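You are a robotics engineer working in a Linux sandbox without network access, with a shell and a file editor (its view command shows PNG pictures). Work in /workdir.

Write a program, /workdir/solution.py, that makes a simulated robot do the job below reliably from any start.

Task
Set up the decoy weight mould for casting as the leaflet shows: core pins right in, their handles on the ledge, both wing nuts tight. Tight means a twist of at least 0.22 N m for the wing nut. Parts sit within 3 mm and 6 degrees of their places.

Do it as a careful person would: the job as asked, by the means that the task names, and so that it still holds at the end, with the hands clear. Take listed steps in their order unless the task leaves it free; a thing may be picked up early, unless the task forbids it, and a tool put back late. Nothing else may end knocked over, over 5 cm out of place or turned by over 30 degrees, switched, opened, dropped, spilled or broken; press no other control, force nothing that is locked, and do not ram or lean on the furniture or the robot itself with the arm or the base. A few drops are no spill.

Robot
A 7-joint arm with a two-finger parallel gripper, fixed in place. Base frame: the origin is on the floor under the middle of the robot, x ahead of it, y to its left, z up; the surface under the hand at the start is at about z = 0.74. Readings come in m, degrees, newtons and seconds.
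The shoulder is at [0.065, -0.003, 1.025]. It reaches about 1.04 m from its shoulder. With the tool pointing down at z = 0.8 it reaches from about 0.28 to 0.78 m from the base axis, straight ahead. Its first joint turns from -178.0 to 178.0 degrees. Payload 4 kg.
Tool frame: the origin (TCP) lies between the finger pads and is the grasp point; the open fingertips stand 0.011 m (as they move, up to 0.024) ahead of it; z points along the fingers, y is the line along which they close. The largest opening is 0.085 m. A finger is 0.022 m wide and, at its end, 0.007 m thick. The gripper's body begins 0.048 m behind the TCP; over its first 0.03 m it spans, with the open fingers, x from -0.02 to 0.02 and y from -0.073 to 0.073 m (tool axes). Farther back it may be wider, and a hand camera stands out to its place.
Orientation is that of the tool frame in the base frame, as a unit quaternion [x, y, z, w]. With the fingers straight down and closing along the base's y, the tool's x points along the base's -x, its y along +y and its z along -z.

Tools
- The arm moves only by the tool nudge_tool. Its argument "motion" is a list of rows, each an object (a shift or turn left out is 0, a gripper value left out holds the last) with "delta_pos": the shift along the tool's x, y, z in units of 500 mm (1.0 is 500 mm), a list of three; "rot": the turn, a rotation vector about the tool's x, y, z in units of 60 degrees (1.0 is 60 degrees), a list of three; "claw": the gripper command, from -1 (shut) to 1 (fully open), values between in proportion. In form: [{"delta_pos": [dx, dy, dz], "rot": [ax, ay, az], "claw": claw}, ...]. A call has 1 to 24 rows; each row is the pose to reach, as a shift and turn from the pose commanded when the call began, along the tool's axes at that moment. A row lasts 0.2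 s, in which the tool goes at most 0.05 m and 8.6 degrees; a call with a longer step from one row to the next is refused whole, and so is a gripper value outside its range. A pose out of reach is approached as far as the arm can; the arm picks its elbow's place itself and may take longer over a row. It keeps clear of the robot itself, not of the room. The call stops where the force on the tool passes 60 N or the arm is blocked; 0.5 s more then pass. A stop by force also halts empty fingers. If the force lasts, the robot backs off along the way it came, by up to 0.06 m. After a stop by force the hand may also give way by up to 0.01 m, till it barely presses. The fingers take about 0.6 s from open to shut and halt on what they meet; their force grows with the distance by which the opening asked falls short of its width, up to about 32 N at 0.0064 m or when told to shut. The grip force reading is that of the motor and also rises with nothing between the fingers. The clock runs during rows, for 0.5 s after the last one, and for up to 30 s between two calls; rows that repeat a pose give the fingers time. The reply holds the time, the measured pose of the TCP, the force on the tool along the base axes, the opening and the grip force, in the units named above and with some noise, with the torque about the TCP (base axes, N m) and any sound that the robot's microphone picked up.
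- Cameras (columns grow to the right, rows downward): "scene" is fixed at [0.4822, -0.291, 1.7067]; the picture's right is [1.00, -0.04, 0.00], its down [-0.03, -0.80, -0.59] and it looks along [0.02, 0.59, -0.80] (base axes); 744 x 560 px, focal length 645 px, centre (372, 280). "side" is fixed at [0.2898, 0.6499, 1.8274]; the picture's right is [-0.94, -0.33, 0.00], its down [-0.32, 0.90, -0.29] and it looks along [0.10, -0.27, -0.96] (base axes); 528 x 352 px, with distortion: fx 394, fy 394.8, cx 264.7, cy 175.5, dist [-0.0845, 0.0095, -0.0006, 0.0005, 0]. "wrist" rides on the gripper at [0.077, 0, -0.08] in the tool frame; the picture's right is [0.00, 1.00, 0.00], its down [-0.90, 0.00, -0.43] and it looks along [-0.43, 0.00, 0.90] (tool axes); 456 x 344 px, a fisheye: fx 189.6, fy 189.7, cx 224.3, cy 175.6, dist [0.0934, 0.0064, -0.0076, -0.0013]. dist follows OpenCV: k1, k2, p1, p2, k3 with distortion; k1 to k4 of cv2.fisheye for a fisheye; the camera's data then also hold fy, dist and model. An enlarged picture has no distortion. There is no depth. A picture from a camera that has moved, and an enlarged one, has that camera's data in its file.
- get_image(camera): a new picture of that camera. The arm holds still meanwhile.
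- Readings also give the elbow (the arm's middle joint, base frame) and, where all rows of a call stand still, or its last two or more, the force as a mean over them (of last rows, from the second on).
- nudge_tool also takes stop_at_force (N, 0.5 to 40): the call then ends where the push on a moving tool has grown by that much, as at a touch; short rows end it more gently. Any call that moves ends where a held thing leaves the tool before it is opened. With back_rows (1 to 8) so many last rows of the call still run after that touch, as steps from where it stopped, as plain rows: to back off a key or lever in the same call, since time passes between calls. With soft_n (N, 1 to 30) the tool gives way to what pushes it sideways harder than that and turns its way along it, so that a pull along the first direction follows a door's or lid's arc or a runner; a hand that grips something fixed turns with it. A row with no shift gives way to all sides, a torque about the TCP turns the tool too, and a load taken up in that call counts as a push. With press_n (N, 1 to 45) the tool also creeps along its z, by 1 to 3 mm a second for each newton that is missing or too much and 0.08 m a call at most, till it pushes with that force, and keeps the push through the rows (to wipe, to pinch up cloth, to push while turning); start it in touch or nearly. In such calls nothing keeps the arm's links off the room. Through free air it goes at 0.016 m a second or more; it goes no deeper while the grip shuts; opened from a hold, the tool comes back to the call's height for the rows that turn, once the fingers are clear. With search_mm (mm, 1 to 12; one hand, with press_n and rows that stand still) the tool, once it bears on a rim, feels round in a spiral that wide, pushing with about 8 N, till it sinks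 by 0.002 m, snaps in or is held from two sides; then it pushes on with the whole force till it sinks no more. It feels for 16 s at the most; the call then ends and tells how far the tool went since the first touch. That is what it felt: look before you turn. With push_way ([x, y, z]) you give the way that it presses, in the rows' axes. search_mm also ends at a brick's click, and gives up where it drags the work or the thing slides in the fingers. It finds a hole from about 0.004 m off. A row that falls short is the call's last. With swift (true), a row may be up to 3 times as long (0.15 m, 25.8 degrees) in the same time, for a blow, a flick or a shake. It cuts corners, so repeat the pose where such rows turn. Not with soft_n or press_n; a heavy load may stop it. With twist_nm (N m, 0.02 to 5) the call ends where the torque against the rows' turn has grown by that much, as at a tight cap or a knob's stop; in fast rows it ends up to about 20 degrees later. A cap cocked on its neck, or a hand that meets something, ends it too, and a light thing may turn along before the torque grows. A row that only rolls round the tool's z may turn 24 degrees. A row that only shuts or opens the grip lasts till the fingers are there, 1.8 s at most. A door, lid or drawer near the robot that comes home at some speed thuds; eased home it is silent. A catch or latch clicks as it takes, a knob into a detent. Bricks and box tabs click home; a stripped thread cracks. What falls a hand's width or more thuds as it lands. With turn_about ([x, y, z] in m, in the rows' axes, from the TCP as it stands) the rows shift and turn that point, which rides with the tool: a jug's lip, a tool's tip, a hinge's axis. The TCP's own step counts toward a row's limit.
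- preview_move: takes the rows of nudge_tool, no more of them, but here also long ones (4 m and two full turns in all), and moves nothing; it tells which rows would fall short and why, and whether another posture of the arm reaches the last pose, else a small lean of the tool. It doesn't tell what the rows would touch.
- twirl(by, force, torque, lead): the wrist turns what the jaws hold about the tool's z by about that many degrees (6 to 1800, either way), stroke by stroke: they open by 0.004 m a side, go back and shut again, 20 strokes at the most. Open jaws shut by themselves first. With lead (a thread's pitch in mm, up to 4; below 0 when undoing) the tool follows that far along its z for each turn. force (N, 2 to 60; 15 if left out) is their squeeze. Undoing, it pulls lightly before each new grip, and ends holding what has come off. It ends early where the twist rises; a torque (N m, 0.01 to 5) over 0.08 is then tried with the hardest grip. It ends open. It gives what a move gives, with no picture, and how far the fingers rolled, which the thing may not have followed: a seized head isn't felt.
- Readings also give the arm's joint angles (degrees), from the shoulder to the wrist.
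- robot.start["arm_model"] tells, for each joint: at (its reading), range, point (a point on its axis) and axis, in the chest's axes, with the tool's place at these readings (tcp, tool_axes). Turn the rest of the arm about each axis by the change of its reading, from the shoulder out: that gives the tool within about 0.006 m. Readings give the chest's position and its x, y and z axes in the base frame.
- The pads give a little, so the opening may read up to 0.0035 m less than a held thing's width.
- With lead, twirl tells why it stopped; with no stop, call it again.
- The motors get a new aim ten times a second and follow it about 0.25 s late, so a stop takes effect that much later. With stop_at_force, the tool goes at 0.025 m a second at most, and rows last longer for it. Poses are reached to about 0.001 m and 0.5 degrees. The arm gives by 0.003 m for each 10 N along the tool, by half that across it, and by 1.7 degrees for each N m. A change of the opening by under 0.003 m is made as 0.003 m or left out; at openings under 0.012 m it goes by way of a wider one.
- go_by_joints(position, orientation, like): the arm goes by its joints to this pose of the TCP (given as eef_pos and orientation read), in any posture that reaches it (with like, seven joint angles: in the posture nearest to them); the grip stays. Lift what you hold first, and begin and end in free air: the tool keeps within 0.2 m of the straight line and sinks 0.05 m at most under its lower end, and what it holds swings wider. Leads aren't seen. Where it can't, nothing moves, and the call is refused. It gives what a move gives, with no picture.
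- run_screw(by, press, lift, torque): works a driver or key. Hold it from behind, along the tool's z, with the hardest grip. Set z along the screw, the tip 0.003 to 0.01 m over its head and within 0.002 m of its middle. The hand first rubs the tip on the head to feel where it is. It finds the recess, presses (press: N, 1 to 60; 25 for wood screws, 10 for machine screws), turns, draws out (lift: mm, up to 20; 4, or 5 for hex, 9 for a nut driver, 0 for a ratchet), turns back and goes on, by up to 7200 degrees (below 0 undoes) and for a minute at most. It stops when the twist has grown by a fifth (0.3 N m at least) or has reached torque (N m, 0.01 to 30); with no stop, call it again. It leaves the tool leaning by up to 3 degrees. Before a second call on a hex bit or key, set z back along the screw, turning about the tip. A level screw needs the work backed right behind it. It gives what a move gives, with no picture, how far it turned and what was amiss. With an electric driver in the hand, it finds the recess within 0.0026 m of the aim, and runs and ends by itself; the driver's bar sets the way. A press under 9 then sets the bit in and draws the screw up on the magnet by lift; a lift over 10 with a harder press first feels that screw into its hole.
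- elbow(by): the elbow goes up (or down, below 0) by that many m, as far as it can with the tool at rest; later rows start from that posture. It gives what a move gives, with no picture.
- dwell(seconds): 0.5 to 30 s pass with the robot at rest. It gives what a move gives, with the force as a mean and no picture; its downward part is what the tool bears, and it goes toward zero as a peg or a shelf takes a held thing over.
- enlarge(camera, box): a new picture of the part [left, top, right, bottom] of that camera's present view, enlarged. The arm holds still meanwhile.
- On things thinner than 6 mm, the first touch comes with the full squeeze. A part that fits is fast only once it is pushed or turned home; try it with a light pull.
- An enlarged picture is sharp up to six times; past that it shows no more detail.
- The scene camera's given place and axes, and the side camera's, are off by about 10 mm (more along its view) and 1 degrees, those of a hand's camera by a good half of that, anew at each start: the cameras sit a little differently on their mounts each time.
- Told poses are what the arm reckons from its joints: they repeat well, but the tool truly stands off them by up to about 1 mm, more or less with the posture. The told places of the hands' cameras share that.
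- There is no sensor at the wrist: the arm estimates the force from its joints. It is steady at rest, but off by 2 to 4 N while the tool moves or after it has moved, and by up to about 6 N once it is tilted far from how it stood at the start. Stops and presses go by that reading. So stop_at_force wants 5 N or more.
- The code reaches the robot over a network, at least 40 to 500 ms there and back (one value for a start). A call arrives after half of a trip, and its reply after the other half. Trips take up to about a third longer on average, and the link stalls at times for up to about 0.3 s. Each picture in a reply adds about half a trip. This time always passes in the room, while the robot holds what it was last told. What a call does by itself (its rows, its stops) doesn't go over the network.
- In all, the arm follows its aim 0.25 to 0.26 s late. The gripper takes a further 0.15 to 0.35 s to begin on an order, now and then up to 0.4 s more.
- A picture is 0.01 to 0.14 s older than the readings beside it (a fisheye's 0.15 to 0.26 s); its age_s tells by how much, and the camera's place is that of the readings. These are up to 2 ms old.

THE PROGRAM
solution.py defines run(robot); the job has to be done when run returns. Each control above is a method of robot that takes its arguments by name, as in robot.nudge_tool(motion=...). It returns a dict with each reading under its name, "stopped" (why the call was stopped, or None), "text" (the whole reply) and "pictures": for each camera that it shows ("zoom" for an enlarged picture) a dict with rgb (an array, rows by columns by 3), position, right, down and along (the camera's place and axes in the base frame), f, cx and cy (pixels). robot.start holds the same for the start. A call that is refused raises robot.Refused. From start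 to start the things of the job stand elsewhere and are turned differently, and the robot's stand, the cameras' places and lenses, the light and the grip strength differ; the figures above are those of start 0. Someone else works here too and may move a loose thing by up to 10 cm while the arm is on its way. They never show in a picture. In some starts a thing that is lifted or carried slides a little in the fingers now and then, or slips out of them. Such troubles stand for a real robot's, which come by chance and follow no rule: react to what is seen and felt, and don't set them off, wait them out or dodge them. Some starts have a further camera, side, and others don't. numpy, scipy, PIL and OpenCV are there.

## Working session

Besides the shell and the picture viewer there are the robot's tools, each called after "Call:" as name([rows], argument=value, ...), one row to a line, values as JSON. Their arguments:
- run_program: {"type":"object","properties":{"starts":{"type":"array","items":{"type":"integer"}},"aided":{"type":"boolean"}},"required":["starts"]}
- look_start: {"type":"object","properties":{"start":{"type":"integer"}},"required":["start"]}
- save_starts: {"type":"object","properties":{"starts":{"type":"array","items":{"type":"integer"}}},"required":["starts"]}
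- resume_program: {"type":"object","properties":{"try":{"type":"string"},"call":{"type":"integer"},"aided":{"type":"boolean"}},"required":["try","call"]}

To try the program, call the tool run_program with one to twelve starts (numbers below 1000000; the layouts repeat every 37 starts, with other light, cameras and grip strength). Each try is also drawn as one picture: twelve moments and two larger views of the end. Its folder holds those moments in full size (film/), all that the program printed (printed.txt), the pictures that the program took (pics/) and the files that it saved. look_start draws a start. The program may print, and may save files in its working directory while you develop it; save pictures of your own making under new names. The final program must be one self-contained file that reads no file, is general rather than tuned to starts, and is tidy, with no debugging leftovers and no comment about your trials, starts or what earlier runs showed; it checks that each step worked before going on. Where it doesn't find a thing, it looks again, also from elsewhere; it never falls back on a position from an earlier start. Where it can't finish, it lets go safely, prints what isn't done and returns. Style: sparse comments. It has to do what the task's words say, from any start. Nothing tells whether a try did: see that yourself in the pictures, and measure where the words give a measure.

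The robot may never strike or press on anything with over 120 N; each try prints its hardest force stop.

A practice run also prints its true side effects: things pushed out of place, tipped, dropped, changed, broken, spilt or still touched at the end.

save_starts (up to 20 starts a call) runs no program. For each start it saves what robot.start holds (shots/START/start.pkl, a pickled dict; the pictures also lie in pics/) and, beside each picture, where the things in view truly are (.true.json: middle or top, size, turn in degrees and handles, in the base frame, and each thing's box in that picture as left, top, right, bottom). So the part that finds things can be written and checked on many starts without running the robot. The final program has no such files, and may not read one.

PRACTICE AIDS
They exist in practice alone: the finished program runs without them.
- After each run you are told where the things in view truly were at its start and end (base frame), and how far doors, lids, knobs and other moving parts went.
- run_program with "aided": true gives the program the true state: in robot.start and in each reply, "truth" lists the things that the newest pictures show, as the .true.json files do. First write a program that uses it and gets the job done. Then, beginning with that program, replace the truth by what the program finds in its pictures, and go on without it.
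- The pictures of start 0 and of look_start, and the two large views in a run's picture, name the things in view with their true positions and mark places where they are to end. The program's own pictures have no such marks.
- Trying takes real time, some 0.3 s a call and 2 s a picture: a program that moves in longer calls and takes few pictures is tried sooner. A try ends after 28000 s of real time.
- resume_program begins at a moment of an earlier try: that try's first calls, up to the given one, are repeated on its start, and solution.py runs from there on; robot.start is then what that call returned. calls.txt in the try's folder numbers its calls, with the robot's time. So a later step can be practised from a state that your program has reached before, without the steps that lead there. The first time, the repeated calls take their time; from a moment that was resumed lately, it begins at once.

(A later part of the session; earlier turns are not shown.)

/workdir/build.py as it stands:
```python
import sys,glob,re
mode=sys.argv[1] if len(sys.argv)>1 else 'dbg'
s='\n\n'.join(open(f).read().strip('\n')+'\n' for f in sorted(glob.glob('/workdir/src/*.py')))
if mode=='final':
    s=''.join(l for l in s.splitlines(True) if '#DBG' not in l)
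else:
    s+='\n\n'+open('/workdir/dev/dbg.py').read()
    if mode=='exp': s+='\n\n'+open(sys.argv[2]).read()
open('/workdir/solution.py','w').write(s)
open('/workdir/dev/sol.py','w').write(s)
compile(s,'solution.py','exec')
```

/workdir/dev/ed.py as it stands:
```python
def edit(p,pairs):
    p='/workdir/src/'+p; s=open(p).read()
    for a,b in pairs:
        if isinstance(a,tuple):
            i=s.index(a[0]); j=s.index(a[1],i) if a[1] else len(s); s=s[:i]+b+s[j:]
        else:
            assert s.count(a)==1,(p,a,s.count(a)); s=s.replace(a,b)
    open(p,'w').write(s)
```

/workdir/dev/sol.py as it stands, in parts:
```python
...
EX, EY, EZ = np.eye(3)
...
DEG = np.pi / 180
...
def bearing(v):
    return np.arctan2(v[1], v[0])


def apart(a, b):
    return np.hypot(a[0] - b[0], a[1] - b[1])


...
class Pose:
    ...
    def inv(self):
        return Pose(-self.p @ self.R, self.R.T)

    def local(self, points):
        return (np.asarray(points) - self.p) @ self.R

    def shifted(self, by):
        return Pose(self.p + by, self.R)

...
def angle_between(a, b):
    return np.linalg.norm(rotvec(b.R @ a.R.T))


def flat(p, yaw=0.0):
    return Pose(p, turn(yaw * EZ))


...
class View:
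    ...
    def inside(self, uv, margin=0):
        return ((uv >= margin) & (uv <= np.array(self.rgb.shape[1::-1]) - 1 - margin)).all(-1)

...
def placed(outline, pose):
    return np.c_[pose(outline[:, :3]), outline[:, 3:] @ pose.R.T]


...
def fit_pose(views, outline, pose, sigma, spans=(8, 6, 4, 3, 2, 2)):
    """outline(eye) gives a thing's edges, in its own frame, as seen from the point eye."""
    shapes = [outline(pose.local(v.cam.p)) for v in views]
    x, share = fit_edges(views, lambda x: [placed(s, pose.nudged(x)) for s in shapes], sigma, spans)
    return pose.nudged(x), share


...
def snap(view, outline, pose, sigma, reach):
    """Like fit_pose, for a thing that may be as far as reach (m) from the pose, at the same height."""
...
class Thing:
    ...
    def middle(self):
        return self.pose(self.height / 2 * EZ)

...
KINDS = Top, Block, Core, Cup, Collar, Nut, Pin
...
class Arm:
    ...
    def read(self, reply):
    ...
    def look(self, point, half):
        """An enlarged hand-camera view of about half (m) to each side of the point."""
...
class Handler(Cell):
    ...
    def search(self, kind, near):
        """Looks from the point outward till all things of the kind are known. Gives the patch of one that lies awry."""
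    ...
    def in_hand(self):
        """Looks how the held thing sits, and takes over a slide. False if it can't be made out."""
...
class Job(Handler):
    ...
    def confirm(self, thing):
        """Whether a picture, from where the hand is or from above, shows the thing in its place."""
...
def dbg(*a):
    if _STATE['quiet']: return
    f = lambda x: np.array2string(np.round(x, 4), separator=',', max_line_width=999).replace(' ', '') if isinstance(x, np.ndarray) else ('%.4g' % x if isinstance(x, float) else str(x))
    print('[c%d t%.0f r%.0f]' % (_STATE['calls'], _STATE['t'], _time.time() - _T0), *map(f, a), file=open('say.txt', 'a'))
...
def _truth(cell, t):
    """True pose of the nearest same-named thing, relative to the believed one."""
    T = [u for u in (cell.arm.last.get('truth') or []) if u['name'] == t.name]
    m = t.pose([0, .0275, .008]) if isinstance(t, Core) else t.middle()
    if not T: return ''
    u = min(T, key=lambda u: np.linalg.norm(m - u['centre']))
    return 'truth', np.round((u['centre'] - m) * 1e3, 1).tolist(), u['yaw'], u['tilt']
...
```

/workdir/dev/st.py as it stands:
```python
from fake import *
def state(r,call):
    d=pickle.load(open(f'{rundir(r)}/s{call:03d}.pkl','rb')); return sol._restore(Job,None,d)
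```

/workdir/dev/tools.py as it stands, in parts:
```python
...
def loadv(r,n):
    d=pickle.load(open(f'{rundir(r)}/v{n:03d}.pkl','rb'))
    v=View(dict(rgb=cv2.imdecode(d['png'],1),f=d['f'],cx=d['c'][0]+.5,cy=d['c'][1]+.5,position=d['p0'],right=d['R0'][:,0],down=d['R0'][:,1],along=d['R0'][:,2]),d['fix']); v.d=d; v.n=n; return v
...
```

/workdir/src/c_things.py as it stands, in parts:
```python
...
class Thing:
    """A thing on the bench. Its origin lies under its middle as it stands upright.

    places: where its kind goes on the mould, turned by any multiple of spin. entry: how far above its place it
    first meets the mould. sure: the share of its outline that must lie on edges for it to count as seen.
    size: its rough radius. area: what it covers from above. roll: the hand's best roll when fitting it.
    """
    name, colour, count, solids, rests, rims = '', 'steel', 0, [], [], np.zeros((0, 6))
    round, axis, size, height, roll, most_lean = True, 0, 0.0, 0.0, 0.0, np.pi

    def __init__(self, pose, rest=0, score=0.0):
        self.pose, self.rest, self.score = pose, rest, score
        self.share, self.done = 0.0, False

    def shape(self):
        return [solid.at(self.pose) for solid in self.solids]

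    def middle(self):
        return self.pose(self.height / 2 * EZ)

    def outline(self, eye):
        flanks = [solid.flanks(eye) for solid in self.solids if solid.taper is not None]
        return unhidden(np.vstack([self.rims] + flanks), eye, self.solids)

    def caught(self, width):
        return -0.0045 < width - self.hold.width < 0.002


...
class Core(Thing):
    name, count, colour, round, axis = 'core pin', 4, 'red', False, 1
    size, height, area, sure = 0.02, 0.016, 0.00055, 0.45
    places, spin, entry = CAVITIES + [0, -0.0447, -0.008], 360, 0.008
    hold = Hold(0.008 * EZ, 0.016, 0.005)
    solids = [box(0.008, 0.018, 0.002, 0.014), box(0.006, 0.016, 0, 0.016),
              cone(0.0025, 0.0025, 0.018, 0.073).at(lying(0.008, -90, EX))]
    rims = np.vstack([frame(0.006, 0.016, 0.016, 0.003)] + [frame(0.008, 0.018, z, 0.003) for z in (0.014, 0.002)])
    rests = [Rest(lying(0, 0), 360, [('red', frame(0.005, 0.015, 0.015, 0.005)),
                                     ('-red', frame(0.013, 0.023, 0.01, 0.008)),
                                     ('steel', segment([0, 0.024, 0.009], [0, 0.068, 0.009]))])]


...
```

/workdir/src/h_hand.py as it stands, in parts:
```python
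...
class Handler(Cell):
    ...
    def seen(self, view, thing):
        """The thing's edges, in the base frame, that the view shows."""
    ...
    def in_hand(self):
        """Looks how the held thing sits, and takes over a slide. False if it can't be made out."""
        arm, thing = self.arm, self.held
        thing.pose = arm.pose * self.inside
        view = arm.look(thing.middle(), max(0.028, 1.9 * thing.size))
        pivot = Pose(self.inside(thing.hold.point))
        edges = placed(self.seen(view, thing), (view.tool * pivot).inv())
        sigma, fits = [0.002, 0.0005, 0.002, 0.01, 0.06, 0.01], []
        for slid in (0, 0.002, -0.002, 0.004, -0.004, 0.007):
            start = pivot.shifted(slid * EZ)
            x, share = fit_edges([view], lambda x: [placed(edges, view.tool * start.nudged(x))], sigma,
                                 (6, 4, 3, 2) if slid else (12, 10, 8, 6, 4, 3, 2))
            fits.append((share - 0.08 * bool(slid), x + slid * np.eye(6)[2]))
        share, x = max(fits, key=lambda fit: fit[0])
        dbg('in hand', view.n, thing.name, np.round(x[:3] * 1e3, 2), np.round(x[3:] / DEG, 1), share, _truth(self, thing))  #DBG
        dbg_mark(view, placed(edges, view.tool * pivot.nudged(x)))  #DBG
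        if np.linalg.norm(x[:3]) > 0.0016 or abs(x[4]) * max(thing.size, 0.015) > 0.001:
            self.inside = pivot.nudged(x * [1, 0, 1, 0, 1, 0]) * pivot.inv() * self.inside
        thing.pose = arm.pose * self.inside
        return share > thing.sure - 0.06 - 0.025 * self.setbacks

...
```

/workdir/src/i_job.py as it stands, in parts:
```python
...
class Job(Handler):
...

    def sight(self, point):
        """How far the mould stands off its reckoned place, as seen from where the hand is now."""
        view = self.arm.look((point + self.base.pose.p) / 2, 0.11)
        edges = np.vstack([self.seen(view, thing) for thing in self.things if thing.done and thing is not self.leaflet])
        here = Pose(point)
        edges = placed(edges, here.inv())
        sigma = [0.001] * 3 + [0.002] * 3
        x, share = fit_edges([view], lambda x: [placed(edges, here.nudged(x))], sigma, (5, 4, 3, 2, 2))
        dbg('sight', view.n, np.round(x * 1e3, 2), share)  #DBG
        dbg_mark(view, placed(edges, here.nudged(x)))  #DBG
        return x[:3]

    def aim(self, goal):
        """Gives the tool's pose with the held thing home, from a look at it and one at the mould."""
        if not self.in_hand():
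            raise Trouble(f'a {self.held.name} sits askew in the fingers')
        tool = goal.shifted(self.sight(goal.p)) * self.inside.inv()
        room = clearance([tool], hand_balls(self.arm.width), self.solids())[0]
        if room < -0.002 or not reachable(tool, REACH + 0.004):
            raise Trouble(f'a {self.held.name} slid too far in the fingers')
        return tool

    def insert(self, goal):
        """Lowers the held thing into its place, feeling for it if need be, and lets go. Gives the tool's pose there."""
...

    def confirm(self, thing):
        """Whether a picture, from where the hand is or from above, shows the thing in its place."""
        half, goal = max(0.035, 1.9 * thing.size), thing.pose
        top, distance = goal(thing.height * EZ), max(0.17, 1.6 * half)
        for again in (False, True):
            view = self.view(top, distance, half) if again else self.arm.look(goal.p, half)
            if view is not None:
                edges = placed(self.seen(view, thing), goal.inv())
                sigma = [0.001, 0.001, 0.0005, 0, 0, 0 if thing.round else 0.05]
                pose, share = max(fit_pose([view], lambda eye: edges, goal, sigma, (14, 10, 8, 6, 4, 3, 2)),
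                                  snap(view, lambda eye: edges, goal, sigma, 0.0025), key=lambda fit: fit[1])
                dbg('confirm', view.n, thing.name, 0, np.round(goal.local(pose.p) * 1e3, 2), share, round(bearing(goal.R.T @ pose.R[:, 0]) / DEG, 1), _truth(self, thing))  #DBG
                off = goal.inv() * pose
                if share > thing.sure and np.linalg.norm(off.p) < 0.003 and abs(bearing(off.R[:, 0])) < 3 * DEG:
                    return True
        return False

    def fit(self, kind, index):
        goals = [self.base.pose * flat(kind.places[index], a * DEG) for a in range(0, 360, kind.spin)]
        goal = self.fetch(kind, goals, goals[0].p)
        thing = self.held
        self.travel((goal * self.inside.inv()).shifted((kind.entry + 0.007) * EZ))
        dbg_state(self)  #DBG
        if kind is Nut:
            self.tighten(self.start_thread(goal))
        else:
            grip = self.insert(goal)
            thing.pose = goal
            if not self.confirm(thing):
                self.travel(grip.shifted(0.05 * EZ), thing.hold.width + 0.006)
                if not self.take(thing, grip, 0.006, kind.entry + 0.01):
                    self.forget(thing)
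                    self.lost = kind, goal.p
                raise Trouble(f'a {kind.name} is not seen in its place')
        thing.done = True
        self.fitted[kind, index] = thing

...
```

```bash
cd /workdir/dev; cat > t_ih.py <<'E'
from st import *
import re,os
res=[]
for d in sorted(glob.glob('/workdir/runs/02[0-5]*'))+sorted(glob.glob('/workdir/runs/019*')):
    r='%d:%s'%(int(d.split('/')[-1][:3]),d.split('start')[-1])
    L=open(d+'/say.txt').read().split('\n')
    for l in L:
        m=re.search(r'\[c(\d+) .*\] in hand (\d+) ([a-z ]+) \[([^\]]*)\] \[([^\]]*)\] ([\d.]+) \(\'truth\', (\[[^]]*\]), [-\d.]+, (\d+)',l)
        if m and os.path.exists(d+'/s%03d.pkl'%(int(m[1])-1)):
            try: j=state(r,int(m[1])-1)
            except Exception as e: continue
            v=loadv(r,int(m[2])); j.arm.look=lambda *a:v; j.arm.pose=v.tool
            out=[]; sol.dbg=lambda *a:out.append(a); sol.dbg_mark=lambda *a:0
            p0=(j.arm.pose*j.inside)(j.held.height/2*EZ)
            ok=j.in_hand(); a=out[0]; dz=(j.held.middle()-p0)*1e3; T=np.array(eval(m[7]))
            old=np.array(eval('['+m[4]+']'))
            if np.abs(a[3]-old).max()>.3 or not ok or abs(T[2]-dz[2])>1.3: print(r,m[2],m[3],'old',old,m[6],'new',a[3],a[4],round(a[5],2),ok,'moved',dz.round(1),'truth',T,m[8])
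            res.append(1)
print(len(res))
E
python3 t_ih.py
cat > t_cf.py <<'E'
from st import *
import re,os
n=0
for d in sorted(glob.glob('/workdir/runs/02[0-5]*'))+sorted(glob.glob('/workdir/runs/019*'))+sorted(glob.glob('/workdir/runs/016*')):
    r='%d:%s'%(int(d.split('/')[-1][:3]),d.split('start')[-1])
    S=sorted(int(f[-7:-4]) for f in glob.glob(d+'/s*.pkl') if f[-7:-4].isdigit())
    for l in open(d+'/say.txt'):
        m=re.search(r'\[c(\d+) .*\] confirm (\d+) ([a-z ]+) 0 \[([^\]]*)\] ([\d.]+) .*\(\'truth\', (\[[^]]*\]), [-\d.]+, (\d+)',l)
        if not m or m[3]=='wing nut': continue
        try: j=state(r,max(s for s in S if s<int(m[1])))
        except Exception as e: continue
        v=loadv(r,int(m[2])); K=[k for k in KINDS if k.name==m[3]][0]
        P=j.base.pose(K.places); i=np.argmin([apart(p,v.d['point']) for p in P])
        t=K(j.base.pose*flat(K.places[i])); j.held=None
        j.things=[u for u in j.things if u.done and not (isinstance(u,K) and apart(u.pose.p,t.pose.p)<.005)]
        j.arm.look=lambda *a:v; j.view=lambda *a:None; j.arm.width=v.d['width']
        out=[]; sol.dbg=lambda *a:out.append(a)
        ok=j.confirm(t); a=out[0]; n+=1
        if not ok or a[5]>float(m[5])+.08: print(r,m[2],m[3],'old',m[4],m[5],'new',a[4],round(a[5],2),a[6],ok,'truth',m[6],m[7])
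print(n)
E
python3 t_cf.py
```

```text
20:1 20 guide pin old [-0.45 -0.14  0.76] 0.5645 new [-0.11 -0.04  0.67] [-0.7 -0.7 -0. ] 0.6 True moved [0. 0. 0.] truth [ 1.   0.7 -0.4] 1
20:1 45 core pin old [ 0.64 -0.11  0.08] 0.8146 new [ 0.21 -0.04 -0.21] [ 0.   0.1 -0.1] 0.77 True moved [0. 0. 0.] truth [ 0.4  0.3 -0.5] 0
20:1 62 core pin old [-0.24  0.2   1.43] 0.7581 new [-0.31  0.02  1.42] [ 0.1  0.2 -0.2] 0.76 True moved [0. 0. 0.] truth [ 0.9 -0.2 -1.7] 0
20:1 78 core pin old [ 0.69 -0.02  0.21] 0.7165 new [0.38 0.   0.21] [ 0.1  0.1 -0.3] 0.75 True moved [0. 0. 0.] truth [ 0.7  0.5 -0. ] 0
20:1 112 brass collar old [-1.46  0.05  0.89] 0.4286 new [-1.46  0.07  0.19] [0. 2. 0.] 0.56 True moved [0. 0. 0.] truth [-0.3 -0.7  0.2] 0
20:1 122 brass collar old [-0.12  0.22 -0.28] 0.589 new [-0.05  0.04  0.02] [ 0.   2.8 -0. ] 0.58 True moved [0. 0. 0.] truth [0.3 0.2 0.2] 0
20:1 138 wing nut old [-0.37  0.02 -0.28] 0.6538 new [-0.01  0.04 -0.43] [ 0.2 -0.4  0.6] 0.72 True moved [0. 0. 0.] truth [0.7 0.  0.5] 0
22:18 23 guide pin old [ 0.08  0.02 -0.17] 0.532 new [ 0.5  -0.   -0.09] [ 0.3 -0.3 -0. ] 0.53 True moved [0. 0. 0.] truth [ 1.2 -0.7  0.6] 1
22:18 55 core pin old [ 0.76  0.17 -0.77] 0.7393 new [ 0.72 -0.02 -0.47] [ 0.1  0.1 -0.1] 0.83 True moved [0. 0. 0.] truth [ 0.7 -1.1  1. ] 0
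22:18 112 brass collar old [-0.01 -0.11 -0.78] 0.6 new [ 0.34 -0.03 -1.02] [-0.1 -2.9 -0. ] 0.54 True moved [0. 0. 0.] truth [ 0.9 -1.   1.4] 0
22:18 117 brass collar old [ 0.05 -0.12 -0.6 ] 0.5765 new [ 0.45 -0.02 -0.88] [-0.   1.9  0. ] 0.58 True moved [0. 0. 0.] truth [ 1.3 -1.2  1.6] 0
22:18 131 wing nut old [-0.25  0.3   0.64] 0.6615 new [-0.17 -0.04  0.61] [-0.  -0.3 -0. ] 0.62 True moved [0. 0. 0.] truth [ 0.1 -1.5 -0.6] 0
22:3 23 guide pin old [-0.76 -0.33 -0.45] 0.148 new [0.48 0.22 7.15] [-0.   2.2  0. ] 0.27 True moved [ 0.7  0.4 -7.1] truth [1.4 2.4 8.8] 0
22:3 28 guide pin old [ 0.05 -0.28  0.03] 0.3023 new [-0.15 -0.09  0.41] [-0.4 -0.9 -0. ] 0.45 True moved [0. 0. 0.] truth [-0.6  1.  -0.7] 1
22:3 33 guide pin old [-0.05 -0.04 -0.02] 0.4185 new [-0.07 -0.13  0.33] [-0.1 -0.7 -0. ] 0.32 True moved [0. 0. 0.] truth [-0.5  0.4 -0.2] 0
22:3 95 mould top old [0.02 0.13 0.37] 0.4862 new [ 0.19  0.13 -0.21] [-0.  -0.5 -0.2] 0.52 True moved [0. 0. 0.] truth [-0.6  0.7  0.5] 0
22:3 118 wing nut old [-0.13  0.31  0.65] 0.4168 new [ 0.14 -0.    0.53] [-0.1 -0.2  0.2] 0.45 True moved [0. 0. 0.] truth [-0.3  1.6 -0.2] 0
22:3 144 pouring cup old [-0.25 -0.11  0.54] 0.3483 new [-0.55 -0.16  0.78] [ 0.4 -0.8  0. ] 0.46 True moved [0. 0. 0.] truth [-0.4  1.2 -0.6] 1
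22:3 155 pouring cup old [-0.27 -0.21  0.84] 0.5044 new [-1.12 -0.15  2.02] [ 0.1 -1.5  0. ] 0.39 True moved [-1.2  0.7 -2. ] truth [-0.8  0.9 -1.4] 1
23:18 151 pouring cup old [-0.25 -0.24 -0.19] 0.6383 new [-0.22  0.01  0.31] [ 0.2 -0.3 -0. ] 0.58 True moved [0. 0. 0.] truth [ 0.5 -0.6  0.3] 1
24:37 20 guide pin old [0.13 0.15 0.53] 0.4662 new [-0.29  0.01  0.57] [ 0.2 -0.6  0. ] 0.53 True moved [0. 0. 0.] truth [-0.4 -0.9 -0.9] 0
24:37 27 guide pin old [ 0.15 -0.34  0.13] 0.5365 new [ 0.05 -0.03 -0.13] [-0.1 -0.7 -0. ] 0.53 True moved [0. 0. 0.] truth [-0.5 -0.3 -0.5] 1
24:37 32 core pin old [ 0.67 -0.15  0.18] 0.6158 new [ 0.31 -0.02  1.02] [-0.   0.7 -0. ] 0.64 True moved [0. 0. 0.] truth [ 0.2 -0.9 -0.4] 0
24:37 51 core pin old [ 0.07 -0.19 -0.02] 0.7147 new [ 0.24 -0.06  0.37] [ 0.   0.6 -0.1] 0.72 True moved [0. 0. 0.] truth [-0.8 -0.8 -0.9] 0
24:37 75 brass collar old [-0.92 -0.19  1.22] 0.3784 new [ 0.28 -0.05 -0.78] [ 0.1  2.6 -0. ] 0.58 True moved [0. 0. 0.] truth [-0.3 -0.7  1.3] 0
24:37 93 pouring cup old [-0.36 -0.26  0.44] 0.474 new [-0.34 -0.01 -0.05] [ 0.  -0.2  0. ] 0.52 True moved [0. 0. 0.] truth [-0.6 -0.6  0.4] 0
24:37 98 pouring cup old [-0.7  -0.15  0.1 ] 0.4592 new [-1.03 -0.02  0.06] [-0.1 -0.7 -0. ] 0.47 True moved [0. 0. 0.] truth [-0.8 -0.8  0.8] 0
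24:37 103 pouring cup old [ 0.38 -0.26 -1.22] 0.554 new [ 0.26  0.02 -0.75] [-0.   1.3 -0. ] 0.6 True moved [0. 0. 0.] truth [ 0.5 -1.1  1.5] 1
24:37 108 pouring cup old [-0.82  0.05  1.25] 0.6719 new [-0.43 -0.04 -0.17] [-0.   0.4 -0. ] 0.63 True moved [0. 0. 0.] truth [-1.  -1.2 -0.9] 1
24:41 36 core pin old [-0.11 -0.19 -0.13] 0.7277 new [-0.03  0.03  0.44] [-0.   0.8 -0.2] 0.83 True moved [0. 0. 0.] truth [ 0.2  0.3 -1. ] 0
24:41 41 core pin old [0.23 0.   0.35] 0.7349 new [0.18 0.02 0.5 ] [0.  0.3 0.1] 0.75 True moved [0. 0. 0.] truth [ 1.5 -0.4 -1.6] 0
24:41 46 core pin old [-0.28  0.14 -0.13] 0.7861 new [0.07 0.11 0.03] [0.1 0.2 0. ] 0.81 True moved [0. 0. 0.] truth [ 1.9  0.1 -0.8] 0
24:41 65 brass collar old [-0.22 -0.08 -0.22] 0.6145 new [-0.02  0.06 -0.8 ] [ 0.1  2.2 -0. ] 0.64 True moved [0. 0. 0.] truth [1.1 0.9 0.4] 0
24:41 70 brass collar old [-0.6   0.18  0.47] 0.5 new [ 0.25  0.05 -0.79] [-0.   2.8  0. ] 0.57 True moved [0. 0. 0.] truth [ 1.6  0.3 -0.3] 0
24:41 78 wing nut old [0.15 0.2  1.32] 0.5385 new [0.12 0.08 1.24] [-0.1 -0.4  0.6] 0.52 True moved [0. 0. 0.] truth [ 1.  -0.2 -2.3] 0
24:41 103 pouring cup old [0.06 0.16 0.75] 0.6771 new [0.42 0.01 0.68] [ 0.1 -0.1 -0. ] 0.7 True moved [0. 0. 0.] truth [ 0.8  0.4 -1.6] 0
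24:46 25 guide pin old [ 0.09 -0.16  0.35] 0.4632 new [-0.11  0.07  0.76] [-0.3 -0.5 -0. ] 0.5 True moved [0. 0. 0.] truth [-1.3 -0.8 -0.8] 1
24:46 52 core pin old [ 1.01 -0.02 -0.87] 0.6106 new [ 0.74  0.06 -0.42] [0.1 0.2 0. ] 0.58 True moved [0. 0. 0.] truth [-0.2 -0.4  0.3] 0
24:46 71 brass collar old [ 0.12  0.12 -0.81] 0.494 new [ 0.13 -0.05 -0.82] [ 0. -1.  0.] 0.45 True moved [0. 0. 0.] truth [-0.6 -1.1  1.4] 0
24:46 84 wing nut old [0.02 0.06 0.04] 0.3293 new [ 0.41  0.07 -0.34] [0.2 2.  0.1] 0.38 True moved [0. 0. 0.] truth [-0.6  0.4  0. ] 1
24:46 97 wing nut old [ 0.32 -0.03 -0.73] 0.5042 new [ 0.68  0.05 -0.89] [-0.1 -2.  -0.7] 0.53 True moved [0. 0. 0.] truth [-0.4  0.2  0.2] 0
24:46 108 pouring cup old [-0.48 -0.08  0.54] 0.4889 new [-0.04  0.17  0.3 ] [-0.3 -0.2 -0. ] 0.55 True moved [0. 0. 0.] truth [-0.4 -0.1 -0.9] 1
24:46 113 pouring cup old [-0.68 -0.07  0.35] 0.449 new [-0.36  0.08  0.65] [ 0.1 -1.2  0. ] 0.42 True moved [0. 0. 0.] truth [-1.  0. -0.] 1
24:54 28 guide pin old [-0.38  0.09 -0.57] 0.5691 new [-0.33 -0.08 -0.31] [-0.4 -0.6 -0. ] 0.56 True moved [0. 0. 0.] truth [ 1.5 -2.3  1.4] 1
24:54 35 core pin old [ 1.14 -0.33 -0.36] 0.6463 new [ 1.   -0.03 -0.25] [-0.1 -0.8 -0. ] 0.73 True moved [0. 0. 0.] truth [ 1.2 -0.2 -0.3] 2
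24:54 69 brass collar old [-0.67 -0.43 -0.19] 0.5163 new [-0.14 -0.11 -0.98] [-0.   1.8  0. ] 0.64 True moved [0. 0. 0.] truth [ 1.6 -1.4  1.4] 1
24:54 88 wing nut old [-0.49 -0.15 -0.46] 0.5664 new [-0.19 -0.02 -0.46] [ 0.4 -0.1  0.3] 0.57 True moved [0. 0. 0.] truth [ 0.5 -1.7  1.5] 1
24:54 102 pouring cup old [-0.35 -0.28  0.79] 0.5915 new [-0.31  0.03  1.09] [-0.5 -0.1  0. ] 0.64 True moved [0. 0. 0.] truth [ 0.8 -1.8 -0.5] 1
24:54 109 pouring cup old [-0.3  -0.15  1.03] 0.4941 new [-0.11 -0.14  0.63] [ 0.4 -0.4  0. ] 0.45 True moved [0. 0. 0.] truth [ 1.6 -1.4  0.4] 1
25:80 35 core pin old [0.61 0.16 0.4 ] 0.6435 new [0.48 0.   0.05] [ 0.   0.7 -0.2] 0.67 True moved [0. 0. 0.] truth [ 0.7 -1.  -1.4] 0
25:80 62 brass collar old [ 0.1  0.  -1. ] 0.662 new [ 0.12  0.06 -0.96] [0.  2.6 0. ] 0.66 True moved [0. 0. 0.] truth [1.2 0.3 1.4] 0
25:80 75 wing nut old [-0.41  0.34  0.44] 0.5276 new [-0.03  0.18  0.35] [ 0.1  0.3 -0. ] 0.52 True moved [0. 0. 0.] truth [ 0.4 -0.9 -1.3] 1
25:80 81 wing nut old [-0.32  0.11  0.73] 0.5385 new [-0.15 -0.01  0.32] [ 0.1  0.1 -0.4] 0.53 True moved [0. 0. 0.] truth [ 0.1 -0.8 -1. ] 0
25:80 85 pouring cup old [-0.06  0.43  0.31] 0.5444 new [-0.3   0.12  0.65] [-0.4  0.1  0. ] 0.56 True moved [0. 0. 0.] truth [ 0.6 -0.7 -0.7] 1
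25:80 90 pouring cup old [-0.18  0.09  0.09] 0.6122 new [-0.35 -0.02  0.65] [ 0.3 -0.  -0. ] 0.6 True moved [0. 0. 0.] truth [ 0.8 -0.4 -0.4] 1
25:80 102 pouring cup old [-0.79  0.1   0.79] 0.6119 new [-0.38 -0.    0.86] [-0.  -0.2  0. ] 0.58 True moved [0. 0. 0.] truth [-0.   0.4 -0.3] 0
25:81 26 guide pin old [ 0.16 -0.51  0.49] 0.5137 new [ 0.08 -0.18  0.72] [-0.5 -0.5 -0. ] 0.55 True moved [0. 0. 0.] truth [-0.2  1.  -0.8] 0
25:81 67 brass collar old [ 0.52 -0.28 -1.14] 0.5279 new [ 0.71 -0.17 -1.65] [ 0.   2.2 -0. ] 0.58 True moved [0.6 0.4 1.6] truth [0.1 1.7 1. ] 0
25:81 80 wing nut old [ 0.16  0.13 -1.26] 0.5878 new [ 0.29 -0.06 -1.11] [ 0.  -0.2 -0.7] 0.58 True moved [0. 0. 0.] truth [-0.3  0.9  1.5] 0
25:81 86 wing nut old [ 0.27  0.16 -0.34] 0.569 new [ 0.21 -0.14 -0.24] [-0.1 -0.   0. ] 0.64 True moved [0. 0. 0.] truth [-0.3  1.1  0.4] 0
25:81 90 pouring cup old [-0.05 -0.03 -0.5 ] 0.661 new [ 0.3  -0.19 -0.41] [ 0.1 -0.2  0. ] 0.63 True moved [0. 0. 0.] truth [0.  1.2 0.3] 0
25:81 100 pouring cup old [-1.08 -0.46  0.98] 0.6364 new [-0.76 -0.12  1.07] [-0.3 -0.1  0. ] 0.62 True moved [0. 0. 0.] truth [-0.5  1.4 -0.6] 1
25:81 105 pouring cup old [ 0.03 -0.44  0.97] 0.5987 new [-0.18 -0.13  0.9 ] [ 0.1 -0.2 -0. ] 0.64 True moved [0. 0. 0.] truth [ 0.   0.6 -1. ] 0
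25:84 26 guide pin old [ 0.31 -0.04 -0.98] 0.5613 new [ 0.24  0.   -0.47] [ 0.3 -0.5  0. ] 0.58 True moved [0. 0. 0.] truth [0.6 1.1 0.5] 0
25:84 58 mould top old [-0.21 -0.26  0.11] 0.6828 new [-0.21  0.02  0.43] [-0.2  0.5 -0.1] 0.71 True moved [0. 0. 0.] truth [ 1.   0.4 -0.1] 0
25:84 63 brass collar old [-0.48 -0.16  0.  ] 0.512 new [-0.05 -0.04 -0.44] [ 0.1  3.3 -0. ] 0.5 True moved [0. 0. 0.] truth [ 0.4  1.3 -0.3] 1
25:85 47 core pin old [0.21 0.11 0.5 ] 0.8154 new [-0.1   0.01  0.5 ] [-0.   0.2 -0.1] 0.85 True moved [0. 0. 0.] truth [-2.2 -0.5 -1.3] 0
25:85 52 core pin old [-0.45  0.08  0.41] 0.7329 new [-0.14 -0.02  0.02] [0.  0.3 0. ] 0.68 True moved [0. 0. 0.] truth [-1.4 -1.  -1.2] 0
25:85 69 brass collar old [ 0.97 -0.08 -0.93] 0.6486 new [ 0.6  -0.03 -1.08] [-0.1  2.3  0. ] 0.64 True moved [0. 0. 0.] truth [-0.8 -0.2  0.5] 0
25:85 74 brass collar old [-0.49  0.06  0.52] 0.4599 new [ 0.3   0.   -0.81] [-0.  2.  0.] 0.53 True moved [0. 0. 0.] truth [-0.8  0.1  0.4] 0
25:85 82 wing nut old [-0.3  -0.07 -0.13] 0.6221 new [ 0.04  0.04 -0.26] [-0.1 -0.3 -0.3] 0.64 True moved [0. 0. 0.] truth [-1.1 -0.8 -0.2] 0
25:85 88 wing nut old [-0.45  0.07  0.04] 0.5602 new [ 0.09  0.07 -0.17] [ 0.1  0.1 -0.7] 0.56 True moved [0. 0. 0.] truth [-1.4 -0.1 -1.1] 0
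25:85 92 pouring cup old [ 1.56  0.21 -1.77] 0.2184 new [ 0.04 -0.09 -2.3 ] [ 0.3  0.6 -0. ] 0.58 True moved [0.1 0.1 2.3] truth [-1.6  0.3  1.7] 1
25:85 97 pouring cup old [ 0.22 -0.22  0.24] 0.7815 new [ 0.21 -0.07  0.57] [ 0.4  0.4 -0. ] 0.73 True moved [0. 0. 0.] truth [-1.3 -0.3 -1.2] 1
25:85 102 pouring cup old [-0.37  0.18 -0.35] 0.669 new [ 0.08 -0.03 -0.49] [-0.2  0.4 -0. ] 0.66 True moved [0. 0. 0.] truth [-2.2 -0.3 -0.2] 1
25:86 18 guide pin old [-0.78 -0.02  0.97] 0.42 new [-0.39 -0.03  0.73] [ 0.5 -0.8  0. ] 0.41 True moved [0. 0. 0.] truth [-0.8 -0.  -0.3] 1
25:86 45 core pin old [ 0.54 -0.03  1.29] 0.6268 new [ 0.24 -0.01  1.45] [-0.  -1.1 -0.1] 0.61 True moved [0. 0. 0.] truth [-0.6  0.2 -2.5] 2
25:86 72 brass collar old [ 0.2  -0.27 -0.14] 0.5494 new [ 0.    0.04 -0.04] [ 0.1  1.6 -0. ] 0.48 True moved [0. 0. 0.] truth [-0.3  0.6  1.2] 0
25:86 80 wing nut old [-0.51 -0.01  1.69] 0.6015 new [-0.17 -0.1   1.64] [ 0.3 -0.4 -0.1] 0.6 True moved [ 0.1 -0.1 -1.6] truth [-1.3 -0.2 -1.7] 0
25:86 90 pouring cup old [-1.06 -0.04  1.03] 0.5908 new [-0.74 -0.07  0.97] [ 0.2 -0.7  0. ] 0.57 True moved [0. 0. 0.] truth [-1.2  0.1 -0.7] 1
25:88 61 mould top old [-0.37  0.11  0.86] 0.7843 new [ 0.05 -0.06  1.13] [-0.   0.2  0.1] 0.82 True moved [0. 0. 0.] truth [ 0.4 -0.7 -1.7] 0
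25:88 66 brass collar old [ 0.06 -0.03 -0.1 ] 0.5812 new [ 0.28 -0.01 -0.5 ] [ 0.   2.3 -0. ] 0.64 True moved [0. 0. 0.] truth [0.9 0.7 0.5] 0
25:88 71 brass collar old [ 0.29 -0.05 -0.12] 0.5918 new [ 0.37 -0.17 -0.51] [-0.1  1.6 -0. ] 0.55 True moved [0. 0. 0.] truth [1.1 0.1 1.1] 0
25:88 100 pouring cup old [ 0.7  -0.61  0.54] 0.2569 new [-0.03 -0.04  5.73] [-0.5  0.1 -0. ] 0.58 True moved [-0.   0.  -5.7] truth [ 0.5  0.2 -6.6] 1
25:88 106 pouring cup old [-0.16 -0.13 -1.21] 0.298 new [ 0.3  -0.15 -2.71] [ 0.5 -2.6  0. ] 0.46 True moved [-0.1  0.   2.7] truth [ 0.4 -0.2  2.5] 3
25:88 138 pouring cup old [0.1  0.08 0.21] 0.6552 new [-0.01 -0.03  0.56] [-0.3 -0.  -0. ] 0.64 True moved [0. 0. 0.] truth [ 0.2 -0.5 -0.1] 1
19:0 42 core pin old [ 0.48 -0.16 -1.68] 0.3311 new [ 0.01 -0.13 -2.41] [-0.1  2.2  0.2] 0.34 False moved [-0.5 -0.5  2.3] truth [-1.7  1.3 11.1] 13
19:13 19 guide pin old [-0.45 -0.14 -0.06] 0.4146 new [-0.37 -0.18  0.37] [-0.5 -0.8 -0. ] 0.41 True moved [0. 0. 0.] truth [-0.5 -1.8 -0.3] 1
19:13 24 guide pin old [-0.85 -0.16  1.16] 0.5729 new [-0.33 -0.1   1.07] [ 0.3 -1.   0. ] 0.5 True moved [0. 0. 0.] truth [-1.5 -0.9 -1. ] 1
19:13 39 core pin old [ 0.82 -0.19  0.14] 0.5472 new [ 0.44 -0.12 -0.17] [-0.   0.2  0.1] 0.67 True moved [0. 0. 0.] truth [-0.2 -1.3 -0.9] 0
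19:13 57 mould top old [-0.58  0.34  1.23] 0.6079 new [-0.46 -0.09  0.82] [-0.1 -0.3  0. ] 0.66 True moved [0. 0. 0.] truth [-0.3 -1.3 -0.7] 0
19:13 64 brass collar old [ 0.01  0.13 -0.41] 0.473 new [-1.07  0.    0.89] [ 0.1 -2.5  0. ] 0.48 True moved [0. 0. 0.] truth [ 0.4 -1.1  0.7] 0
19:13 79 wing nut old [-0.47 -0.25  0.73] 0.5186 new [-0.33 -0.17  0.33] [-0.2  0.2 -0.1] 0.51 True moved [0. 0. 0.] truth [-0.8 -1.4 -0.7] 1
19:13 94 pouring cup old [-0.51 -0.2  -0.3 ] 0.5924 new [-0.21 -0.15  0.22] [0.  0.1 0. ] 0.54 True moved [0. 0. 0.] truth [-0.5 -1.5  0.8] 0
19:8 19 guide pin old [-0.18  0.27  0.6 ] 0.4978 new [-0.07 -0.06  0.81] [-0.6 -0.5 -0. ] 0.6 True moved [0. 0. 0.] truth [ 1.  -0.2 -0.2] 1
19:8 44 core pin old [ 0.26  0.11 -0.19] 0.7432 new [ 0.63  0.04 -0.28] [0.1 0.3 0.1] 0.72 True moved [0. 0. 0.] truth [ 1.5  0.3 -0.6] 0
19:8 58 brass collar old [ 0.45  0.13 -1.25] 0.5661 new [ 0.6  -0.01 -1.63] [0.1 2.5 0. ] 0.59 True moved [0.3 0.2 1.7] truth [1.7 0.4 2.1] 1
19:9 19 guide pin old [ 0.11  0.11 -0.5 ] 0.4473 new [ 0.42 -0.01 -0.73] [ 0.1 -0.3  0. ] 0.46 True moved [0. 0. 0.] truth [-0.6 -0.   1.7] 0
237
20:1 70 guide pin old 0.11,0.42,-0.02 0.6786 new [-0.23  0.39  0.01] 0.76 -0.0 True truth [0.3, -0.0, 0.2] 0
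20:1 84 core pin old -1.08,0.64,0.24 0.7778 new [-1.07  0.65  0.26] 0.87 -1.2 True truth [1.3, 1.1, 0.2] 0
20:1 86 core pin old -1.14,0.31,0.09 0.725 new [-1.14  0.34  0.14] 0.81 -1.3 True truth [0.9, 0.2, 0.2] 0
20:1 134 brass collar old 0.97,0.18,-0.02 0.5341 new [0.34 0.97 0.02] 0.67 -0.0 True truth [1.4, 0.9, 0.2] 0
22:18 79 core pin old -2.28,-1.23,0.27 0.7111 new [-2.34 -1.31  0.04] 0.79 -3.8 False truth [-0.4, -1.0, 1.1] 2
22:18 80 core pin old -0.69,-1.08,0.11 0.2411 new [-2.08 -1.06  0.18] 0.72 -4.0 False truth [-0.4, -1.0, 1.1] 2
22:18 86 guide pin old -0.39,-0.01,0.02 0.6447 new [-0.08 -0.37  0.  ] 0.75 -0.0 True truth [0.1, -1.1, 0.2] 0
22:18 119 brass collar old -0.03,-0.6,-0.02 0.5632 new [ 0.58  0.1  -0.09] 0.66 -0.0 True truth [0.0, -2.1, 0.3] 0
22:3 37 guide pin old -0.2,-0.37,-0. 0.5357 new [ 0.1  -0.4  -0.01] 0.62 0.0 True truth [-0.5, 1.1, 0.0] 0
22:3 59 core pin old -0.19,-0.34,-0.09 0.4034 new [-0.18 -0.34 -0.08] 0.48 -0.3 True truth [-0.6, 1.4, 0.0] 0
22:3 91 core pin old -0.87,-0.23,0.04 0.5096 new [-0.92 -2.78  0.03] 0.66 -1.3 True truth [-3.2, -0.9, 0.0] 0
22:3 92 core pin old -0.09,0.41,0.01 0.5457 new [-0.2  -2.12  0.09] 0.64 -0.6 True truth [-1.8, -0.3, -0.0] 0
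22:3 169 pouring cup old 0.18,1.28,-0.02 0.5087 new [-0.51  1.19 -0.14] 0.65 0.0 True truth [-0.1, 1.6, -0.5] 0
22:3 172 pouring cup old -0.74,0.35,-0.29 0.6417 new [-0.08  0.82 -0.28] 0.74 0.0 True truth [0.0, 1.6, -0.5] 0
24:37 95 pouring cup old -0.15,0.87,0.01 0.5809 new [-0.55  0.76  0.12] 0.71 0.0 True truth [-0.6, 0.3, -0.5] 0
24:37 114 pouring cup old -0.85,0.34,-0.17 0.6374 new [-0.56  0.72 -0.16] 0.72 0.0 True truth [0.1, -0.5, -0.5] 0
24:41 90 pouring cup old 0.71,0.93,-0.16 0.6287 new [ 0.2   1.23 -0.05] 0.74 0.0 True truth [1.5, 0.5, -1.0] 0
25:80 72 brass collar old 0.83,-0.76,-0.06 0.4545 new [ 0.22  1.1  -0.06] 0.56 0.0 True truth [1.0, -0.1, -0.4] 0
25:84 23 guide pin old 0.35,0.12,-0.02 0.5893 new [0.31 0.18 0.01] 0.7 0.0 True truth [0.8, 0.4, -0.0] 0
25:85 122 pouring cup old 0.29,0.88,0.16 0.6619 new [-0.18  0.91  0.21] 0.75 0.0 True truth [-1.4, 0.9, -1.0] 0
25:88 118 pouring cup old 0.07,0.03,0.01 0.1273 new [ 0.01  1.99 -0.18] 0.74 0.0 True truth [2.4, 0.7, -0.7] 0
25:88 119 pouring cup old 0.1,-0.98,0.02 0.2743 new [0.14 1.59 0.29] 0.8 0.0 True truth [2.4, 0.7, -0.7] 0
25:88 123 pouring cup old 0.19,-0.49,-0.07 0.2559 new [-0.18  1.54 -0.13] 0.83 0.0 True truth [1.7, 0.5, -0.7] 0
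25:88 124 pouring cup old -0.48,-1.01,0.06 0.2874 new [-0.14  1.42  0.01] 0.76 0.0 True truth [1.7, 0.5, -0.7] 0
19:0 44 core pin old -0.19,-0.53,0.11 0.4208 new [-0.19 -0.53  0.11] 0.42 0.0 False truth [-0.8, 1.4, 10.6] 13
19:0 45 core pin old 0.39,-0.17,0.07 0.3333 new [ 0.41 -0.18 -0.01] 0.34 0.0 False truth [-0.8, 1.4, 10.6] 13
19:13 66 brass collar old -0.53,0.73,-0.14 0.4368 new [-0.88 -0.09 -0.14] 0.53 -0.0 True truth [-0.8, -0.7, 0.3] 0
19:13 101 pouring cup old -0.53,0.24,0.22 0.5046 new [-0.43  0.38  0.27] 0.61 -0.0 True truth [-0.8, -0.6, -0.3] 0
16:5 46 core pin old 1.06,0.06,0.01 0.1494 new [ 2.73 -0.91  0.29] 0.62 0.8 True truth [0.4, -2.5, 2.9] 4
16:5 47 core pin old 0.75,-0.14,-0.05 0.3737 new [ 2.77 -0.1   0.17] 0.49 0.9 True truth [0.4, -2.5, 2.9] 4
16:5 97 pouring cup old 0.04,0.78,-0.07 0.634 new [-0.05  0.74  0.28] 0.74 0.0 True truth [-0.5, 0.7, -1.1] 0
476
```

```bash
cd /workdir/dev; cat > /tmp/p3.py <<'E'
import sys; sys.path.insert(0,'/workdir/dev')
from ed import edit
edit('h_hand.py',[("(0, 0.002, -0.002, 0.004, -0.004, 0.007)","(0, 0.002, -0.002, 0.004, -0.004, 0.007, -0.008)")])
edit('i_job.py',[
(("    def sight(self, point):","        here = Pose(point)"),
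'''    def sight(self, view, point, but=None):
        """How far the mould stands off its reckoned place near the point, as the view shows it."""
        parts = [thing for thing in self.things if thing.done and thing not in (self.leaflet, but)]
        edges = np.vstack([self.seen(view, thing) for thing in parts])
        if len(edges) < 10:
            return np.zeros(3)
'''),
("""        tool = goal.shifted(self.sight(goal.p)) * self.inside.inv()
""","""        view = self.arm.look((goal.p + self.base.pose.p) / 2, 0.11)
        tool = goal.shifted(self.sight(view, goal.p)) * self.inside.inv()
"""),
(("    def confirm(self, thing):","    def fit(self, kind, index):"),
'''    def shows(self, view, thing):
        """Whether the view shows the thing in its place on the mould."""
        goal = thing.pose.shifted(self.sight(view, thing.pose.p, thing))
        edges = placed(self.seen(view, thing), thing.pose.inv())
        sigma = [0.001, 0.001, 0.0005, 0, 0, 0 if thing.round else 0.05]
        pose, share = max(fit_pose([view], lambda eye: edges, goal, sigma, (14, 10, 8, 6, 4, 3, 2)),
                          snap(view, lambda eye: edges, goal, sigma, 0.0025), key=lambda fit: fit[1])
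        off = goal.inv() * pose
        dbg('confirm', view.n, thing.name, 0, np.round(off.p * 1e3, 2), share, round(bearing(off.R[:, 0]) / DEG, 1), np.round(thing.pose.local(pose.p) * 1e3, 1), _truth(self, thing))  #DBG
        return share > thing.sure and np.linalg.norm(off.p) < thing.play and angle_between(goal, pose) < 3 * DEG

    def confirm(self, thing):
        """Looks for the thing in its place, from where the hand is and, if need be, from above."""
        half = max(0.035, 1.9 * thing.size)
        if self.shows(self.arm.look(thing.pose.p, half), thing):
            return True
        view = self.view(thing.pose(thing.height * EZ), max(0.17, 1.6 * half), half)
        return view is not None and self.shows(view, thing)

'''),
])
edit('c_things.py',[
("    round, axis, size, height, roll, most_lean = True, 0, 0.0, 0.0, 0.0, np.pi\n","    round, axis, size, height, roll, most_lean, play = True, 0, 0.0, 0.0, 0.0, np.pi, 0.003\n"),
("    size: its rough radius. area: what it covers from above. roll: the hand's best roll when fitting it.\n",
 "    size: its rough radius. area: what it covers from above. roll: the hand's best roll when fitting it.\n    play: how far from its place it may be seen.\n"),
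("    size, height, area, sure = 0.02, 0.016, 0.00055, 0.45\n","    size, height, area, sure, play = 0.02, 0.016, 0.00055, 0.45, 0.002\n"),
])
E
python3 /tmp/p3.py; cd ..; python3 build.py; cd dev; python3 - <<'E'
s=open('t_cf.py').read()
s=s[:s.index("        ok=j.confirm(t)")]+'''        ok=j.confirm(t); a=out[-1]; R.append((m[3],r,m[2],a[4],a[7],round(a[5],2),a[6],ok,m[6],m[7]))
for k in sorted({x[0] for x in R}):
    X=[x for x in R if x[0]==k]; rel=[np.linalg.norm(x[3]) for x in X]; ab=[np.linalg.norm(x[4]) for x in X]
    print(k,len(X),'rel',np.percentile(rel,[50,90,97]).round(2),'abs',np.percentile(ab,[50,90,97]).round(2))
    for x in X:
        if not x[7] or np.linalg.norm(x[3])>(1.6 if k=='core pin' else 2.2): print('  ',*x[1:])
'''
open('t_cf.py','w').write(s.replace('n=0\n','R=[]\n'))
E
python3 t_cf.py
```

```text
brass collar 81 rel [0.7  0.94 1.01] abs [0.95 1.29 1.57]
core pin 147 rel [0.62 1.25 2.01] abs [0.83 1.43 2.28]
   22:18 79 [-1.89 -1.41  0.36] [-2.7 -1.7 -1.5] 0.77 -3.7 False [-0.4, -1.0, 1.1] 2
   22:18 80 [-1.59 -1.45  0.24] [-2.1 -1.1 -0.2] 0.73 -4.0 False [-0.4, -1.0, 1.1] 2
   22:3 91 [-0.83 -2.64  0.02] [-0.9 -2.8 -0.1] 0.66 -1.3 False [-3.2, -0.9, 0.0] 0
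   22:3 92 [-0.19 -2.44  0.05] [-0.2 -2.1  0.1] 0.63 -0.5 False [-1.8, -0.3, -0.0] 0
   24:46 60 [-1.39 -1.08  0.05] [-1.3 -0.9  0.3] 0.74 -1.4 True [-1.8, -1.2, -0.1] 0
   19:0 44 [ 0.13 -0.21  0.08] [-0.2 -0.5  0.1] 0.42 0.0 False [-0.8, 1.4, 10.6] 13
   19:0 45 [ 0.06 -0.1   0.14] [ 0.4 -0.1  0.9] 0.39 0.0 False [-0.8, 1.4, 10.6] 13
   16:5 46 [ 1.46 -0.62 -0.04] [ 0.9 -1.5 -0.6] 0.25 0.5 False [0.4, -2.5, 2.9] 4
   16:5 47 [3.19 0.61 0.24] [ 2.8 -0.   0.6] 0.61 0.9 False [0.4, -2.5, 2.9] 4
guide pin 96 rel [0.29 0.42 0.53] abs [0.49 0.93 1.24]
mould top 18 rel [0.64 1.02 1.53] abs [0.7  1.21 1.49]
pouring cup 134 rel [0.68 1.12 1.57] abs [1.   1.48 1.68]
   25:88 122 [ 1.17  2.27 -0.19] [0.6 1.8 0.5] 0.7 0.0 True [2.3, -0.1, -0.7] 0
```

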